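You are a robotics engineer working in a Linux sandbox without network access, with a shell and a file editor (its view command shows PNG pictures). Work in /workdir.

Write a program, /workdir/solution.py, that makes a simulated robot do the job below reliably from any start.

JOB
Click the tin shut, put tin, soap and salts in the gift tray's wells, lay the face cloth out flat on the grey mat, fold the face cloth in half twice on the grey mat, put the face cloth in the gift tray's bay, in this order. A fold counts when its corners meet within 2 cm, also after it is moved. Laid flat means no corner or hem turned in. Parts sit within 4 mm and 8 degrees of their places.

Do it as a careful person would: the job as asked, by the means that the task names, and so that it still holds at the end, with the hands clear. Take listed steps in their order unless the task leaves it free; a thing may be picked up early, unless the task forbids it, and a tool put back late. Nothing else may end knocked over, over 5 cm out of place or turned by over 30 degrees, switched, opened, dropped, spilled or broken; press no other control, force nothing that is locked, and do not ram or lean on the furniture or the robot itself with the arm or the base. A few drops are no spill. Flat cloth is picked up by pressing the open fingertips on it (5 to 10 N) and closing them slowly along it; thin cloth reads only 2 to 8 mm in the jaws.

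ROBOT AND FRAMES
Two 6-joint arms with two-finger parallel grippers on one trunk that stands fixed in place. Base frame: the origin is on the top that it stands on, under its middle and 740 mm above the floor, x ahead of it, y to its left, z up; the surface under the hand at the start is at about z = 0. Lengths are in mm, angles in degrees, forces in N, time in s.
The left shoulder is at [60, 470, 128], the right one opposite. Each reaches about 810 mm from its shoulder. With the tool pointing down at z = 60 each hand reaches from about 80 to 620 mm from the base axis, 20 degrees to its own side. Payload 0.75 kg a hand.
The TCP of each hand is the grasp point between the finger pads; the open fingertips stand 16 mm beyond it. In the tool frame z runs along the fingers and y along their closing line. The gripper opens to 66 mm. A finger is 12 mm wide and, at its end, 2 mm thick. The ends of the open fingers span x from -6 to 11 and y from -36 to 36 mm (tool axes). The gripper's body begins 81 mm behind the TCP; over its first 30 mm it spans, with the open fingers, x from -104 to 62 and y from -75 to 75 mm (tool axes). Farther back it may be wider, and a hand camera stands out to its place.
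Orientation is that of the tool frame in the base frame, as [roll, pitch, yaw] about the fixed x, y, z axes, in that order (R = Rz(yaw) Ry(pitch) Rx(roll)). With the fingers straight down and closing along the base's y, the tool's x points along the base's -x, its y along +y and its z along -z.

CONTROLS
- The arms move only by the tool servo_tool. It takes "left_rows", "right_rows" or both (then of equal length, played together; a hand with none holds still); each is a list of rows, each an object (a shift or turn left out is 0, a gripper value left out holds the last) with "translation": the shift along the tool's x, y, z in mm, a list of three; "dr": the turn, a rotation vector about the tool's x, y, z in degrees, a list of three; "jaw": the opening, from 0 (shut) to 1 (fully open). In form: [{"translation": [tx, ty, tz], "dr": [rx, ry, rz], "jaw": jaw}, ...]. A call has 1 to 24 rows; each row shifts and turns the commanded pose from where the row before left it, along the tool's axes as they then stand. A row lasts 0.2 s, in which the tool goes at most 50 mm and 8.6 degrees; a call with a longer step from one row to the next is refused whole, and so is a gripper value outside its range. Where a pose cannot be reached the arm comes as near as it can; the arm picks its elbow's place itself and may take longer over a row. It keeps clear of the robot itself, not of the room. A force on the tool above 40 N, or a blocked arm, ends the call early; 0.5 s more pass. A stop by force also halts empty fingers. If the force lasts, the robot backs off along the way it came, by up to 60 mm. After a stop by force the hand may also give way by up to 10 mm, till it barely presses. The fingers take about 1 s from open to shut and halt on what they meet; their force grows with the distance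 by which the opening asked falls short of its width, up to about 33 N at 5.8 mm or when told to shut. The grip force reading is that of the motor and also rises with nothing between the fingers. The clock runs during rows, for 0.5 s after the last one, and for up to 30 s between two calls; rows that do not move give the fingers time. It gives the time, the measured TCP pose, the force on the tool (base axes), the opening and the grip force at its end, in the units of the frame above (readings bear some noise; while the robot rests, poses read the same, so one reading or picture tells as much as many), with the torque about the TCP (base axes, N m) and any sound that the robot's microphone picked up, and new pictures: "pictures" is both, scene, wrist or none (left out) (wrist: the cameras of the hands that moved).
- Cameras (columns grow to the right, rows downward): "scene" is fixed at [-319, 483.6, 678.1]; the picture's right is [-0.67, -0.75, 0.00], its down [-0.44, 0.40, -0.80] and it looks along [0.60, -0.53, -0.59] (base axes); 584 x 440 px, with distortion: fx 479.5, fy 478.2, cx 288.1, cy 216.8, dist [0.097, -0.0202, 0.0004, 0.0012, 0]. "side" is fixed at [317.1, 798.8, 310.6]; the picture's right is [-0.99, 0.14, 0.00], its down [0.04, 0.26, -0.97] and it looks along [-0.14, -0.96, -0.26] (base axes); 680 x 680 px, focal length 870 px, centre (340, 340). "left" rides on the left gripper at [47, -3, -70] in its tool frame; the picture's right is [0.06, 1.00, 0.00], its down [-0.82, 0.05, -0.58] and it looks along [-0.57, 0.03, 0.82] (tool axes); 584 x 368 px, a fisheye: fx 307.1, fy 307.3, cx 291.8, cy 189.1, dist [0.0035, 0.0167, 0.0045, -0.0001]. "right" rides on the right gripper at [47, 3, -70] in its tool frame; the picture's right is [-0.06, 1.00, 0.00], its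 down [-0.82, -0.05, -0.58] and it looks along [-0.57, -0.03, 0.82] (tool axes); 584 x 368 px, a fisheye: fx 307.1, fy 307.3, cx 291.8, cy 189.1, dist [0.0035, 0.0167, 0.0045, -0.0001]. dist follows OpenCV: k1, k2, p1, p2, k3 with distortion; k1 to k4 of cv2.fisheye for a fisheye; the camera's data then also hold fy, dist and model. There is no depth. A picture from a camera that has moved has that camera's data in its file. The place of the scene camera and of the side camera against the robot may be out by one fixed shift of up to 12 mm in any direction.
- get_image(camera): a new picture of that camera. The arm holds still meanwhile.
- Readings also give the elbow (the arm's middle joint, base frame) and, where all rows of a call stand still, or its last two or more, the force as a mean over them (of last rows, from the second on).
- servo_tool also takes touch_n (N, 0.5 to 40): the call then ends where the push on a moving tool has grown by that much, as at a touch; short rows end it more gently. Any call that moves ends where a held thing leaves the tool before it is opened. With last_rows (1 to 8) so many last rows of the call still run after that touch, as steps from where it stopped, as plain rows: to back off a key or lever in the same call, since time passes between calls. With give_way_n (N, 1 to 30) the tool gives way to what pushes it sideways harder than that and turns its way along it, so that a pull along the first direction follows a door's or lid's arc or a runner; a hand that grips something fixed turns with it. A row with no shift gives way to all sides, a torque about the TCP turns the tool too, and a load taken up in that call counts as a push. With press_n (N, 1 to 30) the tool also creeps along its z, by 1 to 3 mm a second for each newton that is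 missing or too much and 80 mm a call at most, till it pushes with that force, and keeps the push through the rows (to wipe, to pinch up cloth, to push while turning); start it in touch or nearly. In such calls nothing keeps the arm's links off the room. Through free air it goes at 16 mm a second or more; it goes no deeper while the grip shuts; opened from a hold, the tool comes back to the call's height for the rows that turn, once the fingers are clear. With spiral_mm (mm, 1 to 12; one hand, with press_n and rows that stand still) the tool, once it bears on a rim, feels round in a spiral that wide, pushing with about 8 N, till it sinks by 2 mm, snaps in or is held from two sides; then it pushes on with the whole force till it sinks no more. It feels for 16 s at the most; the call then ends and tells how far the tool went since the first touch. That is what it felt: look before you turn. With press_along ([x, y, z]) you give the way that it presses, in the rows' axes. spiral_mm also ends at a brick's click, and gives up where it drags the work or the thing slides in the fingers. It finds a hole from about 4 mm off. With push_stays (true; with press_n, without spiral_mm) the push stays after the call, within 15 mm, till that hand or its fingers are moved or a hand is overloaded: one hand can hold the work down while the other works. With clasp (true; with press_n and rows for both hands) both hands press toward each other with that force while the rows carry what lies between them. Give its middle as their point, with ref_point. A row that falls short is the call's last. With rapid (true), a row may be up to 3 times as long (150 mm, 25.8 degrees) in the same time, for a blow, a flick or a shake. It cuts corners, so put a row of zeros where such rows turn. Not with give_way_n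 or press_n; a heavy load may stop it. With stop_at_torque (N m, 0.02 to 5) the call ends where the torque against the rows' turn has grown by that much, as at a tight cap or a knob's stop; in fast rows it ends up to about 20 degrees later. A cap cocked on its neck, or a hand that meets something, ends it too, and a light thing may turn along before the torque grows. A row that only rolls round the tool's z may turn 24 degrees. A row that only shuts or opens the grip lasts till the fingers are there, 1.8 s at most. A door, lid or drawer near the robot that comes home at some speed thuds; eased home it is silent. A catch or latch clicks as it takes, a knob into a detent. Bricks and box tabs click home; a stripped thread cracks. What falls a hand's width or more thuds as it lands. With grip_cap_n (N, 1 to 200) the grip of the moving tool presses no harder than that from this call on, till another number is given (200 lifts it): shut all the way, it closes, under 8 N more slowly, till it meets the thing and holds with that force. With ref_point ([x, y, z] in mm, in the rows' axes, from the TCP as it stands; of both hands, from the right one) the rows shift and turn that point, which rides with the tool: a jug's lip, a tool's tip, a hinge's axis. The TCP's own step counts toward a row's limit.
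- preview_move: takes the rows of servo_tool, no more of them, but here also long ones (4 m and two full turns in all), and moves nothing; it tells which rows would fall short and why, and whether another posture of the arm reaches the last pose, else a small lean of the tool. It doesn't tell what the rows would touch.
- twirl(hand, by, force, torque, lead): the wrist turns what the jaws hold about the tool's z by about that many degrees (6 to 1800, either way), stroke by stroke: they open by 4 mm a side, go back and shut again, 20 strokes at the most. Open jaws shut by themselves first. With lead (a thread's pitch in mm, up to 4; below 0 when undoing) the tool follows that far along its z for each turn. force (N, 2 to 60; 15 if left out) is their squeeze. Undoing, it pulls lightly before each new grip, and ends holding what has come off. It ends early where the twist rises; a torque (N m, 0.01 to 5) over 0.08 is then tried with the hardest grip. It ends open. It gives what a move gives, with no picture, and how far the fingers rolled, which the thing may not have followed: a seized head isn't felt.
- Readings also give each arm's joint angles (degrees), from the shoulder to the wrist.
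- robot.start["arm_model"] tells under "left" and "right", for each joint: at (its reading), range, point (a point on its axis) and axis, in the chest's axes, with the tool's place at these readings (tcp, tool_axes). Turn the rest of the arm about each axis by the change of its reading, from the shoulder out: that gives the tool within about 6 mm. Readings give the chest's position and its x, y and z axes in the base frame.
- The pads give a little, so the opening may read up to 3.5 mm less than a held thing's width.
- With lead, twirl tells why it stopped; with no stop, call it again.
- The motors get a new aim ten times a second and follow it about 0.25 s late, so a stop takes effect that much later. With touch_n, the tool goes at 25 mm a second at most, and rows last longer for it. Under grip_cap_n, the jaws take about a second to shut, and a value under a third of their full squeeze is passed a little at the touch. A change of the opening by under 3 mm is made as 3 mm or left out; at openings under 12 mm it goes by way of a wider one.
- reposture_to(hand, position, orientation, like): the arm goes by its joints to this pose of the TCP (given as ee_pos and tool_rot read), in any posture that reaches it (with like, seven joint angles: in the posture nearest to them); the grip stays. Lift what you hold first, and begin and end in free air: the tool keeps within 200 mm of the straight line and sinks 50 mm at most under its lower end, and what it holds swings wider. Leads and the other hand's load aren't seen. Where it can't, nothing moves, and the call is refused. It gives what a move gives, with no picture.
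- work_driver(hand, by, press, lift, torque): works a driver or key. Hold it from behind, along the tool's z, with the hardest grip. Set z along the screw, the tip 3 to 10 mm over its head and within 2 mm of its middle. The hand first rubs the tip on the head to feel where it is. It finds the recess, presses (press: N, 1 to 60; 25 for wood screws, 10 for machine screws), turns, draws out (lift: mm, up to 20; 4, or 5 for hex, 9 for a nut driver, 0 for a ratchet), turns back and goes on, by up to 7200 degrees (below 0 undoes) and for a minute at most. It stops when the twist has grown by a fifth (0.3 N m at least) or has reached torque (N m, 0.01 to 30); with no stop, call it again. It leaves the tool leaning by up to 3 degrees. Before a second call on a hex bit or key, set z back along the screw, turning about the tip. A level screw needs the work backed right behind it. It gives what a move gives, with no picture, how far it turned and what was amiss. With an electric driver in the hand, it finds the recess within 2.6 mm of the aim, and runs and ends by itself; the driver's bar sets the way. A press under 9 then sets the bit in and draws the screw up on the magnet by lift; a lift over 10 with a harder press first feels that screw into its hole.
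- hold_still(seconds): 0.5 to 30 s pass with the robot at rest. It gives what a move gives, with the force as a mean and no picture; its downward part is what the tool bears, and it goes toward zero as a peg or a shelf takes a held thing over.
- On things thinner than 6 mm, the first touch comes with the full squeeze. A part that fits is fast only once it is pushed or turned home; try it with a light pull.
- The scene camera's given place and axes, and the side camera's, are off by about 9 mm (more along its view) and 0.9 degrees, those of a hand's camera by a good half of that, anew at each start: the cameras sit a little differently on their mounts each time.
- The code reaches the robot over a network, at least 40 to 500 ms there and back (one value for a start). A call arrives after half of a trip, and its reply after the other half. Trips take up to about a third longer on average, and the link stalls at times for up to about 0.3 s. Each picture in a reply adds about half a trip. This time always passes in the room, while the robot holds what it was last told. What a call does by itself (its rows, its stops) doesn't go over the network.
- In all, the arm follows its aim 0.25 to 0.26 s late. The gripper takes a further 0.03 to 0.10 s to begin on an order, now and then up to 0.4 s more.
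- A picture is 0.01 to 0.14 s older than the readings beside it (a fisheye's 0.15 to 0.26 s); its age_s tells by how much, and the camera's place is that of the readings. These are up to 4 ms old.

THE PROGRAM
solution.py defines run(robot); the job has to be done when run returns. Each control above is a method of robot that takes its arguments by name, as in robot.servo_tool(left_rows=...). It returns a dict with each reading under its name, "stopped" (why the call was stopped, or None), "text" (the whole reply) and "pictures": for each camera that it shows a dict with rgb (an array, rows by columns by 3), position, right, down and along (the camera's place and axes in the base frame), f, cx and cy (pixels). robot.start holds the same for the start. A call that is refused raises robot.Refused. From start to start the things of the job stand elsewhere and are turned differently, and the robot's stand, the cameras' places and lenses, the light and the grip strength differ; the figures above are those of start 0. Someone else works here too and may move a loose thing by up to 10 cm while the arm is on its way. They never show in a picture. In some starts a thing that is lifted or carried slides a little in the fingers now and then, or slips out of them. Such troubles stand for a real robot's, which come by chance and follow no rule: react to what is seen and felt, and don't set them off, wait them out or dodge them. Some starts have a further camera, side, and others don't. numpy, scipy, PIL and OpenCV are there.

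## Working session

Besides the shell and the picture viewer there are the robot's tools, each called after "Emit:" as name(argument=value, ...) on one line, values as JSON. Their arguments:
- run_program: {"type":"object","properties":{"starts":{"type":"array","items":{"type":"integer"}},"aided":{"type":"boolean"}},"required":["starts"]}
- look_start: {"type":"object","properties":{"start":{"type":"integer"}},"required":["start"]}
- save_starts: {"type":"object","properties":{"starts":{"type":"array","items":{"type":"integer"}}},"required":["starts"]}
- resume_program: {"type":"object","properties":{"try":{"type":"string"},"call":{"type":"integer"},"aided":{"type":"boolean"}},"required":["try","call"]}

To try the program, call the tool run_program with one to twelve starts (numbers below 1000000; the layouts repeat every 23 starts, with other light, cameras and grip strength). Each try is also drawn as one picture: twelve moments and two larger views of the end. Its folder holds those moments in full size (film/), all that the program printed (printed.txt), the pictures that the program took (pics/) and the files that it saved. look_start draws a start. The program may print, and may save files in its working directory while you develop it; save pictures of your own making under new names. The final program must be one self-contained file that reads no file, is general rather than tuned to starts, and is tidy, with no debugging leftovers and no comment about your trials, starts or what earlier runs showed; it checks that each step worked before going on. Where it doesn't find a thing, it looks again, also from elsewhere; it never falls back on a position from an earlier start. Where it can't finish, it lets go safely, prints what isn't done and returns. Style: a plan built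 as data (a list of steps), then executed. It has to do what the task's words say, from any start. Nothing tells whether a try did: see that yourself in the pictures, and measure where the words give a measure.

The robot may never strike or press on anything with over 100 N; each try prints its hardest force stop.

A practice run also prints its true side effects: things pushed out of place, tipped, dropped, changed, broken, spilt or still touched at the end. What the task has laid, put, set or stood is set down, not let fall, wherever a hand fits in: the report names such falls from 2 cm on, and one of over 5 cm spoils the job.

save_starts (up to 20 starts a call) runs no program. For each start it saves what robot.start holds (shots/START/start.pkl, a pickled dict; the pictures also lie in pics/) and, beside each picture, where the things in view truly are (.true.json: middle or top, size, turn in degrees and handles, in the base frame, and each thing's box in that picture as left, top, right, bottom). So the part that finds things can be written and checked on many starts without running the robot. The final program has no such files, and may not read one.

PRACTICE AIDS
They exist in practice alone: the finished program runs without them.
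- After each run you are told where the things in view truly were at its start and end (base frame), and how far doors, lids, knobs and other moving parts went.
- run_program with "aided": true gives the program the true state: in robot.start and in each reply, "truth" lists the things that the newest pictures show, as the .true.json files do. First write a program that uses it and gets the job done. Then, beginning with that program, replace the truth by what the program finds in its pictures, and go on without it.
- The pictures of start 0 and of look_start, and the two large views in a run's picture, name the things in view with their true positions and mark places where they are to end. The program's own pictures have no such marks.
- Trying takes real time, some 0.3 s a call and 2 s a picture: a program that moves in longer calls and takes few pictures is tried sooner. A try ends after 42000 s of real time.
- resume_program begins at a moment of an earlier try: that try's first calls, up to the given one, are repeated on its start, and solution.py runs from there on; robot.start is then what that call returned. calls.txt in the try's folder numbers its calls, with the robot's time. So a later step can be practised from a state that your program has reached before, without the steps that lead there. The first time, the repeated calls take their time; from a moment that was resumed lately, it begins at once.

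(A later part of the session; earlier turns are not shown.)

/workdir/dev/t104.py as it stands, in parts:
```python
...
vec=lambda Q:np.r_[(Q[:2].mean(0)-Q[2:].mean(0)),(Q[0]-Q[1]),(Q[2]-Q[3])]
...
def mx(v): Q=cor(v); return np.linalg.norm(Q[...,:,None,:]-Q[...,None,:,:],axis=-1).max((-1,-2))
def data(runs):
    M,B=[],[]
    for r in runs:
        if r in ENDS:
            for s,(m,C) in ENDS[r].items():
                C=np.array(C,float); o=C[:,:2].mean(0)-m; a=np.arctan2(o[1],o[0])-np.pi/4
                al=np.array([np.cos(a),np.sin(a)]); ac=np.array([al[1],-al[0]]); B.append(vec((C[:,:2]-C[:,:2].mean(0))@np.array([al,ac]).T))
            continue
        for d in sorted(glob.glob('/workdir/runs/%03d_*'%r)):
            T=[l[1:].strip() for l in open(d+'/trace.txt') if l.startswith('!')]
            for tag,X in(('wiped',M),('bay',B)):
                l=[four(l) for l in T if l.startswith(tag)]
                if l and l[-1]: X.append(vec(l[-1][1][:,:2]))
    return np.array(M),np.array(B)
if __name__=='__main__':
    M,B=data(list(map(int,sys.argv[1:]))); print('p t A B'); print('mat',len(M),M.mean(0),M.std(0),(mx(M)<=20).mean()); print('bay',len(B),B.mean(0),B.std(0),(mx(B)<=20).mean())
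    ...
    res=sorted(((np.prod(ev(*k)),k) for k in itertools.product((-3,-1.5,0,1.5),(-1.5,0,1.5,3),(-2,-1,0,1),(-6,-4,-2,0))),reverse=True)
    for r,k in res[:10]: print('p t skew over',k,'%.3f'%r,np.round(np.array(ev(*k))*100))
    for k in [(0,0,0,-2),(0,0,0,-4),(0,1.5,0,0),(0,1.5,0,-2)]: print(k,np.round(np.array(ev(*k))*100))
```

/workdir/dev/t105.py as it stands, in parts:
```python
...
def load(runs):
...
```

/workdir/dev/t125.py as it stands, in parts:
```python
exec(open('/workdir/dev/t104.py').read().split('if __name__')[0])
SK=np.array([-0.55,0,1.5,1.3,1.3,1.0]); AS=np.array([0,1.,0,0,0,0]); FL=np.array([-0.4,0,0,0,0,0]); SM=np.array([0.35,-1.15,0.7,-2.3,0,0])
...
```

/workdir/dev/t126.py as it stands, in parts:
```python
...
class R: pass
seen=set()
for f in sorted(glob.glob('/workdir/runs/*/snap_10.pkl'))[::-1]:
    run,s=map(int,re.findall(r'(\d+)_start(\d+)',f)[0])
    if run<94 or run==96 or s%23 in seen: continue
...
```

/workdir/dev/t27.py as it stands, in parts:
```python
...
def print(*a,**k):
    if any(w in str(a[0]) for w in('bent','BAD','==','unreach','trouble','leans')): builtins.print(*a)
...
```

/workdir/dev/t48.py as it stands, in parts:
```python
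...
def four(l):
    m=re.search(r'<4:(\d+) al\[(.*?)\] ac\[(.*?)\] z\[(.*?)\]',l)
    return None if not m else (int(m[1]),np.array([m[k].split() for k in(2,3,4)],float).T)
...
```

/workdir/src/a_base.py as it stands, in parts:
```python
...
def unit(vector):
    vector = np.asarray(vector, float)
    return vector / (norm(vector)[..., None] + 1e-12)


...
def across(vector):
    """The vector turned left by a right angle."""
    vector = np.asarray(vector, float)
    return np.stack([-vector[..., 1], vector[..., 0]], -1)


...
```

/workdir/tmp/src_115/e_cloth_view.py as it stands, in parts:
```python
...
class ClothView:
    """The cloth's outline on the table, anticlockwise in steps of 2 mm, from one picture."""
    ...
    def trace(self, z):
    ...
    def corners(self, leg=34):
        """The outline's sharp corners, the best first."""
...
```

```bash
cd /workdir; cat > dev/t127.py <<'EOF'
exec(open('/workdir/dev/t104.py').read().split('if __name__')[0])
def rows(runs,tags):
    R=[]
    for r in runs:
        for d in sorted(glob.glob('/workdir/runs/%03d_*'%r)):
            T=[l[1:].strip() for l in open(d+'/trace.txt') if l.startswith('!')]; v=[[four(l) for l in T if l.startswith(t) and four(l)] for t in tags]
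            if all(v): R.append([vec(x[-1][1][:,:2]) for x in v])
    return np.array(R)
if __name__=='__main__':
    runs=list(map(int,sys.argv[1].split(','))); new=list(map(int,sys.argv[2].split(',')))
    for r in runs: M=rows([r],['stroked'])[:,0]; print(r,len(M),M.mean(0),M.std(0))
    M=rows(runs,['stroked'])[:,0]; X=rows(new,['stroked','bay']); D=X[:,1]-X[:,0]; print('delta',D.mean(0),D.std(0))
    rng=np.random.default_rng(0); m=np.repeat(M,200,0)+rng.normal(0,1.1,(200*len(M),6)); b=m+D[rng.integers(len(D),size=len(m))]
    ev=lambda p,t,s:(lambda d:np.array([(mx(m+d)<=20).mean(),(mx(b+d)<=20).mean(),((mx(m+d)<=20)&(mx(b+d)<=20)).mean()]))(np.r_[p-.55*s,t,1.5*s,1.3*s,1.3*s,s])
    print('now',ev(0,0,0)*100)
    for r,k in sorted(((ev(*k)[2],k) for k in itertools.product((0,2,4,6,8),(-4,-2,0),(-1,0,.5,1,2))),reverse=True)[:10]: print('p t skew',k,ev(*k)*100)
    for k in ((2,0,0),(4,0,0),(4,-2,0),(2,-2,0),(0,0,1)): print(k,ev(*k)*100)
EOF
python3 dev/t127.py 94,96,126 126; cat > tmp/t.py <<'EOF'
exec(open('/workdir/dev/t126.py').read().split('seen=set()')[0])
O=[]
for f in sorted(glob.glob('/workdir/runs/*/snap_10.pkl')):
    run,s=map(int,re.findall(r'(\d+)_start(\d+)',f)[0])
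    if run not in (94,96,104,126): continue
    d=pickle.load(open(f,'rb')); v=ClothView.__new__(ClothView); v.__dict__=d['view']; sq=v.sheet
    L=open(f.replace('snap_10.pkl','trace.txt')).read().split('   snap 10')[-2].split('\n'); C=np.array(eval([l for l in L if l.startswith('   cloth')][-1].split('cloth ')[1].split(']]')[0]+']]'),float)+[.5,-.5,0]
    way=unit(sq.middle-sq.corners[2]); O.append(((C[:,:2]-sq.corners[2])@np.array([way,across(way)]).T).T.ravel())
O=np.array(O); np.set_printoptions(precision=1); print(len(O),O.mean(0),O.std(0),O.min(0),O.max(0))
EOF
python3 tmp/t.py
```

```text
94 12 [ -3.6   1.  -10.4   4.2   5.8   8.8] [4.  3.9 4.3 3.6 2.7 2.2]
96 12 [ -0.7   5.5 -12.6   1.4   4.6   7.5] [2.9 3.7 3.  1.1 2.3 2.6]
126 12 [ -3.8   3.1 -12.7   2.7   5.3   8.7] [3.1 4.3 3.1 4.1 1.3 1.9]
delta [-1.6 -0.8 -1.8 -1.7  1.1 -4.8] [1.8 2.4 2.  2.  2.5 3.9]
now [96.7 80.7 79.7]
p t skew (4, -2, 1) [95.2 89.2 86.5]
p t skew (4, -2, 0.5) [96.5 88.2 86.3]
p t skew (4, -2, 0) [97.1 86.6 85.2]
p t skew (4, -4, 2) [91.8 87.  85.1]
p t skew (2, -2, 0.5) [96.  86.6 85.1]
p t skew (4, -2, 2) [91.4 88.9 85. ]
p t skew (4, -4, 1) [93.6 87.4 84.9]
p t skew (2, 0, 0.5) [96.3 86.7 84.7]
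p t skew (2, -2, 1) [94.2 86.8 84.7]
p t skew (2, -2, 0) [97.5 85.6 84.7]
(2, 0, 0) [97.1 85.6 84.2]
(4, 0, 0) [93.8 85.8 82.7]
(4, -2, 0) [97.1 86.6 85.2]
(2, -2, 0) [97.5 85.6 84.7]
(0, 0, 1) [92.6 79.8 77.8]
48 [14.1  4.1  6.7  4.9 -6.8 -0.2  1.9 -7.7] [4.2 3.8 4.5 5.  4.7 5.2 5.7 4.5] [  5.1  -3.8  -2.5  -4.3 -14.3 -16.6 -11.3 -17.5] [22.2 12.9 24.6 27.2  6.9  8.6 13.2  3.3]
```

```bash
cd /workdir && ls && ls src && wc -l src/*
```

```text
dev
pics
runs
shots
sim
solution.py
src
start0
tmp
a_base.py
b_rig.py
c_edges.py
d_world.py
e_cloth_view.py
f_parts_view.py
g_packer.py
h_hands.py
i_folder.py
z_plan.py
   299 src/a_base.py
    95 src/b_rig.py
   229 src/c_edges.py
   252 src/d_world.py
   196 src/e_cloth_view.py
   149 src/f_parts_view.py
   395 src/g_packer.py
   358 src/h_hands.py
   341 src/i_folder.py
    62 src/z_plan.py
  2376 total
```

```bash
cd /workdir && cat src/i_folder.py src/z_plan.py
```

```text
# ---------------------------------------------------------------- laying out, folding and packing the cloth

class Folder:
    """The steps with the face cloth."""

    SKEW, OVER_RIGHT, OVER_LEFT, ASIDE = 7.2, 5.5, -2.5, -2.2
    NEAR_X, LEFT_Y, HELD_AT = 150.0, -44.0, 48.0
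    LAYING = ((133, 204), (133, 146), (119, 115), (80, 75), (40, 35), (14, 9), (0, 0))
    TURNING_OUT = [[(28, 112, 33), (80, 68, 34), (128, 26, 44)]]
    SMOOTHING = [[(85, 85, 27), (22, 22, 24)], [(85, 85, 25.5), (22, 22, 22.5)]]

    def __init__(self, world, packer):
        self.world, self.packer, self.hands = world, packer, Hands(world)
        self.left, self.right = world.arms
        self.goal = self.view = None
        self.folds = 0

    # ------------------------------------------------------------ room on the mat

    def tray_edge(self):
        """How far to the right the tray reaches."""
        return carry(self.world.tray, raised(box_corners((0, 0), TRAY_SIZE), 0))[:, 1].min()

    def make_room(self):
        """Choose the cloth's place on the mat, clear of the mast's foot, and slide the tray off it if need be."""
        mat, slack = self.world.mat[:2, 3], (np.array(MAT_SIZE) - CLOTH_SIDE) / 2 - 14
        beside = self.tray_edge() - CLOTH_SIDE / 2 - 18
        self.goal = np.clip([215, beside if -186 < beside < -150 else -150], mat - slack, mat + slack)
        if norm(self.goal + [-CLOTH_SIDE / 2, CLOTH_SIDE / 2]) < 55:
            self.goal[1] = mat[1] - slack[1]
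        lack = self.goal[1] - beside
        if lack > 3:
            self.packer.slide_tray(self.world.tray[:2, 3] + [0, lack + 25])

    # ------------------------------------------------------------ seeing

    def find(self, point=None, height=CLOTH_HEIGHT, scale=1.0, first=None):
        """Look at the cloth where it is expected, else all over the table."""
        spots = [(self.right, self.goal + offset) for offset in ([80, -280], [0, 0], [220, -100], [120, -450])]
        spots += [(self.left, self.world.tray[:2, 3]), (self.left, np.array([400.0, 150.0]))]
        for arm, spot in ([] if point is None else [(first or self.right, point)]) + spots:
            self.view = self.hands.view(arm, spot, height, scale)
            if self.view is not None:
                return self.view
            scale = 1.0
        raise Trouble("the face cloth could not be found")

    def lies_flat(self):
        sheet = self.view.sheet
        print("!  sheet %.2f" % (self.view.area / CLOTH_SIDE ** 2), sheet.sides.round(), "%.1f" % sheet.misfit, self.view.whole, tell(self))  # DEBUG
        return self.view.open.mean() > 0.93 and sheet.misfit < 13 and np.abs(sheet.sides - CLOTH_SIDE).max() < 12

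    def lies_as_strip(self):
        strip = self.view.sheet
        print("!  strip", strip.sides.round(), "%.1f" % strip.misfit)  # DEBUG
        return strip.misfit < 24 and 115 < strip.size[0] < 165 and 260 < strip.size[1] < 310

    def lies_as_square(self):
        square = self.view.sheet
        print("!  square", square.sides.round(), "%.1f" % square.misfit)  # DEBUG
        return square.misfit < 28 and 110 < square.size.min() and square.size.max() < 170

    def lies_in_bay(self):
        outline = carry(inverse(self.world.tray), raised(self.view.outline, 0))
        return np.percentile(outside_box(outline, BAY_CENTRE, BAY_SIZE), 95) < 6

    def next_action(self):
        """Look at the cloth afresh and tell which action its state calls for."""
        self.find(None if self.view is None else self.view.middle, LAYER * 2 ** self.folds - 3)
        if self.folds == 2 and self.lies_in_bay():
            return self.packer.put_tray_back
        if outside_box(carry(inverse(self.world.tray), raised(self.view.middle, 0)), (0, 0), TRAY_SIZE) < 0:
            raise Trouble("the face cloth lies across the gift tray")
        if self.folds and self.lies_as_square():
            self.folds = 2
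            return self.bring_out
        if self.folds and self.lies_as_strip():
            return self.fold_twice
        return self.lay_flat

    def clean_corners(self):
        corners = [corner for corner in self.view.corners() if corner.flaw < 6]
        print("   corners", [(c.point.round(), round(c.inward), round(float(c.flaw), 1)) for c in corners])  # DEBUG
        return corners

    def left_reaches(self, corner):
        return self.hands.leaned(self.left, stance(corner.inside(24), 0, -90), most=30) is not None

    def overhang(self, sheet):
        return outside_box(carry(inverse(self.world.mat), raised(sheet.corners, 0)), (0, 0), MAT_SIZE).max()

    # ------------------------------------------------------------ laying out

    def draw_out(self):
        """Draw the heap by its best corner to the far left of the mat."""
        end = np.array([425.0, min(max(self.goal[1] + 115, -25), self.tray_edge() - 30)])
        corners = self.clean_corners()
        if corners:
            start = min(corners, key=lambda corner: corner.flaw + norm(corner.point - end) / 40).inside(22)
        else:
            start = self.view.front(unit(end - self.view.middle), 18)
        self.hands.slide({self.right: (start, end)})
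        self.find(end + unit(start - end) * 150)

    def swing_round(self):
        """Draw the corner that is to lie near and left toward its place, which frees the corner next to it."""
        end = np.array([190.0, self.goal[1] + 115])
        start = min(self.clean_corners(), key=lambda corner: norm(corner.point - end)).inside(22)
        print("!  swing", start.round(), end.round())  # DEBUG
        self.hands.slide({self.right: (start, end)})
        self.find(self.goal + [60, -20])

    def near_hem(self):
        """Two neighbouring corners, left and right, by which both hands can draw the cloth to its place."""
        pairs = [(a, b) for a, b in product(self.clean_corners(), repeat=2)
                 if 200 < norm(a.point - b.point) < 295 and 62 < bearing(a.point - b.point) < 150
                 and (self.view.middle - a.point) @ across(b.point - a.point) > 0 and self.left_reaches(a)]
        return min(pairs, default=None,
                   key=lambda pair: pair[0].flaw + pair[1].flaw + abs(bearing(pair[0].point - pair[1].point) - 90) / 3)

    def spread(self, hem):
        """Draw the hem taut and square to the mat, then toward the robot."""
        starts = [corner.inside(24) for corner in hem]
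        ends = np.array([102.0, self.goal[1]]) + [[0, 133], [0, -128]]
        x = max(min(start[0] for start in starts) - 10, ends[0][0])
        self.hands.slide({arm: (start, np.array([x, end[1]]), end)
                          for arm, start, end in zip((self.left, self.right), starts, ends)})
        self.find(self.goal)

    def free_run(self, start, way, most):
        """How far a fingertip can draw the cloth that way before it nears the tray, the robot or the table's ends."""
        for length in range(0, int(most), 5):
            point = start + way * (length + 5)
            if (point[0] > 530 and way[0] > 0 or point[0] < (110 if point[1] > -130 else 40) and way[0] < 0
                    or point[1] > self.tray_edge() - 28 and way[1] > 0 or point[1] < -490 and way[1] < 0
                    or not 175 < norm(point - self.right.base) < 660):
                return length
        return most

    def draw(self, way, length):
        start = self.view.front(way, 18)
        shift = way * self.free_run(start, way, length)
        print("!  draw", start.round(), shift.round())  # DEBUG
        self.hands.slide({self.right: (start, start + shift)})
        self.find(self.view.middle + shift)

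    def move_by(self, shift):
        """Draw the flat cloth by a shift, or by as much of it as there is room for."""
        def gain(way):
            wanted = max(shift @ way, 0)
            return wanted ** 2 - (wanted - min(self.free_run(self.view.front(way, 18), way, wanted), wanted)) ** 2

        way = max((heading(bearing(shift) + more) for more in sorted(range(-60, 61, 15), key=abs)), key=gain)
        self.draw(way, shift @ way + 8)

    def unroll(self):
        """Draw the cloth away from what is turned under, which rolls out behind it."""
        square = self.view.full_square()
        rim = np.vstack([line_edge(a, b, 10)[:, :2] for a, b in zip(square, np.roll(square, -1, 0))] + [square])
        lack = np.maximum(outside_polygon(rim, self.view.outline), 0.1)
        way = -unit(lack ** 2 @ (rim - square.mean(0)))
        length = 2 * lack.max() + 90
        short = length - self.free_run(self.view.front(way, 18), way, length)
        if short > 30:
            self.draw(-way, short)
        self.draw(way, length)

    def lay_flat(self):
        self.folds = 0
        self.find()
        for share in (0.8, 0.45, 0.45, 0.35):
            if self.view.area > share * CLOTH_SIDE ** 2:
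                return self.smooth()
            self.draw_out()
        raise DeadEnd("the face cloth would not open")

    def smooth(self):
        spread, areas = False, []
        for attempt in range(8):
            areas.append(self.view.area / CLOTH_SIDE ** 2)
            if attempt >= 4 and areas[-1] < min(areas[-4] + 0.04, 0.7):
                raise DeadEnd("the face cloth would not open")
            if self.lies_flat():
                sheet = self.view.sheet
                shift, askew = self.goal - sheet.middle, abs(bearing(sheet.ahead))
                print("!  place", shift.round(), round(askew), round(self.overhang(sheet)))  # DEBUG
                if askew < 11 and np.all(np.abs(shift) < [32, 22]) and self.overhang(sheet) < 3 * attempt + 2:
                    return
                if askew < 7:
                    self.move_by(shift)
                elif shift[0] < -45 and self.left_reaches(sheet.corner(2)):
                    self.spread((sheet.corner(2), sheet.corner(3)))
                else:
                    self.move_by(shift + [90, 0])
            elif self.near_hem() and not spread:
                self.spread(self.near_hem())
                spread = True
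            elif attempt == 0 and self.clean_corners():
                self.swing_round()
            else:
                self.unroll()
        raise Trouble("the face cloth would not lie flat")

    # ------------------------------------------------------------ folding

    def fold_once(self):
        """Turn the far hem over toward the robot, askew by what the second fold will take back."""
        sheet = self.view.sheet
        far_right, far_left, near_left, near_right = sheet.corners
        side = unit(near_left - near_right)
        way, twist = across(side), math.degrees((self.OVER_LEFT - self.OVER_RIGHT) / CLOTH_SIDE)
        draw, leftward = self.NEAR_X - min(near_left[0], near_right[0]) - Hem.DRAG, sheet.middle[1] + 146
        bias = side * (self.SKEW + 0.025 * leftward) - way * (0.06 * leftward + 0.035 * (draw - 36))
        hems = [Hem(arm, corners, lying, 25, 1, bias + way * over, twist) for arm, corners, lying, over in (
            (self.left, (far_left, far_right), (near_left, near_right), self.OVER_LEFT),
            (self.right, (far_right, far_left), (near_right, near_left), self.OVER_RIGHT))]
        self.hands.turn_over(hems, draw)
        self.folds = 1
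        self.find(hems[0].lying - side * 140 - way * 70, 2 * LAYER - 3, 0.8)
        if not self.lies_as_strip():
            raise Trouble("the first fold's corners do not meet")

    def line_up(self):
        """Draw the strip to the right, where the hand that folds it has room to lean clear of the mast and the tray."""
        strip = self.view.sheet
        left_y = max(self.LEFT_Y, self.world.mat[1, 3] - MAT_SIZE[1] / 2 + 205)
        shift = np.array([0, left_y - strip.corners[1:3, 1].mean()])
        if shift[1] < -16:
            start = self.view.front(unit(shift), 30)
            self.hands.slide({self.right: (start, start + shift)}, height=2 * LAYER + 3)
            self.find(strip.middle + shift, 2 * LAYER - 3, 0.8)
            print("!  lined", shift.round(), (self.view.middle - strip.middle).round(), tell(self))  # DEBUG
            if not self.lies_as_strip():
                raise Trouble("the first fold has come apart")

    def fold_twice(self):
        """Turn the strip's right end over onto its left end, so that the first fold comes to lie on itself."""
        self.line_up()
        strip = self.view.sheet
        far_right, far_left, near_left, near_right = strip.corners
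        aside = self.ASIDE + np.clip(strip.sides[1] - strip.sides[3], -8, 8)
        hem = Hem(self.right, (near_right, far_right), (near_left, far_left), 50, 2, strip.ahead * aside,
                  length=strip.size[1])
        self.hands.turn_over([hem], min(near_left[1] + 70 - self.tray_edge(), near_right[1] + 335, 50))
        self.folds = 2
        self.hands.wipe(hem)
        self.find(hem.lying + (hem.along - hem.way) * 70, 3 * LAYER, 0.65)
        if not self.lies_as_square():
            raise Trouble("the second fold's corners do not meet")

    def stroke_top(self, lines, lean=0):
        """Stroke the folded cloth along lines that are given from its open corner, and look at it again."""
        square, lines = self.view.sheet, np.array(lines)
        self.hands.stroke(self.right, np.dstack([square.from_open_corner(lines[..., :2]), lines[..., 2]]), lean)
        self.find(square.middle, 3 * LAYER, 0.65)
        if not self.lies_as_square():
            raise Trouble("the second fold has come apart")

    def neaten(self):
        """Turn out a corner that is rolled back, then stroke the top layer's slack toward the open corner."""
        for _ in range(3):
            if not self.view.dog_eared():
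                return self.stroke_top(self.SMOOTHING)
            self.stroke_top(self.TURNING_OUT, 25)
        raise Trouble("a corner of the face cloth stays rolled back")

    # ------------------------------------------------------------ packing

    def scoop(self, farther=0.0):
        square = self.view.sheet
        way = unit(square.middle - square.corners[2])
        return Scoop(self.left, square.corners[2] + way * farther, way)

    def lack_of_room(self, room):
        """How far the folded cloth must go along its diagonal for the left hand to scoop it up with that room."""
        for farther in range(0, 200, 10):
            if all(self.hands.fits(self.left, pose, room) for pose in self.scoop(farther).poses()):
                return farther
        raise Trouble("the folded face cloth is out of reach")

    def bring_out(self):
        """Slide the folded cloth away from the mast and the tray, till the left hand can lean beside it."""
        for _ in range(3):
            way, middle, lack = self.scoop().way, self.view.sheet.middle, self.lack_of_room(48)
            if lack:
                start, middle = middle + way * 25, middle + way * lack
                self.hands.slide({self.right: (start, start + way * (lack + 15))}, height=33)
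                print("!  slid", lack, tell(self, across(self.view.sheet.ahead)))  # DEBUG
            self.packer.find_tray()
            self.find(middle, 3 * LAYER, 0.65, self.left)
            if not self.lies_as_square():
                raise Trouble("the second fold has come apart")
            if not self.lack_of_room(33):
                return
        raise Trouble("the folded face cloth would not slide")

    def way_into_bay(self, grip, diagonal, middle):
        """A path that lays the hanging cloth along a diagonal of the bay; `middle` is from the grip."""
        tray, choices = self.world.tray, []
        for quarter in range(4):
            spin = bearing(tray[:, 0]) + 45 + 90 * quarter - bearing(diagonal)
            turned = turn([0, 0, spin])[:2, :2]
            point = carry(tray, raised(BAY_CENTRE, 0))[:2] - turned @ middle
            end = stance(point, BAY_FLOOR + 13, self.left.facing(point, grip[3] + spin), turned @ grip[4:])
            wished = [shifted(end, turned @ diagonal * run, rise) for run, rise in self.LAYING]
            path = [self.hands.leaned(self.left, pose, most=21) for pose in wished]
            if all(pose is not None for pose in path):
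                choices.append((abs(end[3] - grip[3]) + 8 * norm(np.subtract(path, wished)[:, 4:]).max(), path))
        if not choices:
            raise Trouble("the bay is out of reach")
        return min(choices, key=lambda choice: choice[0])[1]

    def pack(self):
        """Take the folded cloth by its four corners, so that they stay together, and lay it in the bay."""
        hands, arm, square, scoop = self.hands, self.left, self.view.sheet, self.scoop()
        grip = scoop.lift()[-1]
        path = self.way_into_bay(grip, scoop.way, square.middle - scoop.corner - scoop.way * self.HELD_AT)
        hands.way = across(square.ahead)  # DEBUG
        print("!  stack", scoop.corner.round(), round(bearing(scoop.way)), (trueC(self)[:, :2].mean(0) - scoop.corner).round(), tell(self, hands.way))  # DEBUG
        hands.scoop_up(scoop)
        hands.carry({arm: [hands.reach(arm, pose) for pose in scoop.lift()]}, 90)
        print("!  hang", arm.gap, tell(self), path[0].round(), path[-1].round())  # DEBUG
        self.world.travel(arm, path[0], height=212, speed=120)
        hands.carry({arm: path[1:]}, 90)
        print("!  laid", arm.gap, tell(self))  # DEBUG
        hands.rig.stay([arm], 5, jaw=FULL_GAP)
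        hands.rise([arm])
        T = turn([0, 0, path[-1][3] - grip[3]])[:2, :2]  # DEBUG
        print("!  free", tell(self, T @ across(square.ahead)))  # DEBUG
        self.find(carry(self.world.tray, raised(BAY_CENTRE, 0))[:2], BAY_FLOOR + 3 * LAYER, 0.65, arm)
        print("!  bay", tell(self, T @ across(square.ahead)), (carry(inverse(self.world.tray), raised(self.view.middle, 0))[:2] - BAY_CENTRE).round())  # DEBUG
        if not self.lies_in_bay():
            raise Trouble("the face cloth does not lie in the bay")

    def inspect(self):
        if not self.lies_as_square():
            self.find(self.view.middle, BAY_FLOOR + 3 * LAYER, 0.8, self.left)
            if not self.lies_as_square():
                raise Trouble("the face cloth's corners have come apart")


# ---------------------------------------------------------------- the plan

Step = namedtuple("Step", "name action mend", defaults=[None])
MOST_MENDS = 4
UNREADABLE = (ValueError, ArithmeticError, IndexError, cv2.error)  # raised by a picture with too little in it


def plan(world):
    """The steps in their order. After a trouble, a step's `mend` tells which action to go on from."""
    packer = Packer(world)
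    folder = Folder(world, packer)
    return [
        Step("find the gift tray and the grey mat", world.survey),
        Step("click the tin shut", packer.shut_tin),
        Step("put the tin in its well", partial(packer.fill_well, SHUT_TIN)),
        Step("put the soap in its well", partial(packer.fill_well, SOAP)),
        Step("put the salts in their well", partial(packer.fill_well, SALTS)),
        Step("make room on the mat", folder.make_room),
        Step("lay the face cloth out flat", folder.lay_flat, folder.next_action),
        Step("fold the face cloth in half", folder.fold_once, folder.next_action),
        Step("fold the face cloth in half again", folder.fold_twice, folder.next_action),
        Step("smooth the folded face cloth", folder.neaten, folder.next_action),
        Step("bring the face cloth into the left hand's reach", folder.bring_out, folder.next_action),
        Step("put the face cloth in the bay", folder.pack, folder.next_action),
        Step("have the gift tray where it stood", packer.put_tray_back),
        Step("have the face cloth still folded", folder.inspect),
    ]


def clear_hands(world):
    """Set down whatever is held, let go, and take both hands up and away."""
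    rig = world.rig
    for arm in world.arms:
        if arm.gap > 2 and arm.grip > 2:
            rig.go(arm, shifted(arm.goal, up=min(8 - arm.goal[2], 0)), touch_n=12)
            rig.stay([arm], 3, jaw=min(arm.gap + 30, FULL_GAP))
        if arm.goal[2] < 90:
            rig.go(arm, world.within_reach(arm, shifted(arm.goal, up=95 - arm.goal[2])), speed=100)
    for arm in world.arms[::-1]:
        world.travel(arm, world.rest_pose(arm))


def run(robot):
    world = World(Rig(robot))
    steps = plan(world)
    index, mends, troubled = 0, 0, False
    while index < len(steps):
        try:
            if troubled:
                index = [step.action for step in steps].index(steps[index].mend())
            steps[index].action()
            index, troubled = index + 1, False
        except (Trouble, robot.Refused, *UNREADABLE) as trouble:
            print("! could not " + steps[index].name + ":", trouble)
            clear_hands(world)
            mends, troubled = mends + 1, True
            if steps[index].mend is None or mends > MOST_MENDS or isinstance(trouble, DeadEnd):
                print("! not done:", "; ".join(step.name for step in steps[index:]))
                return
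    clear_hands(world)
```

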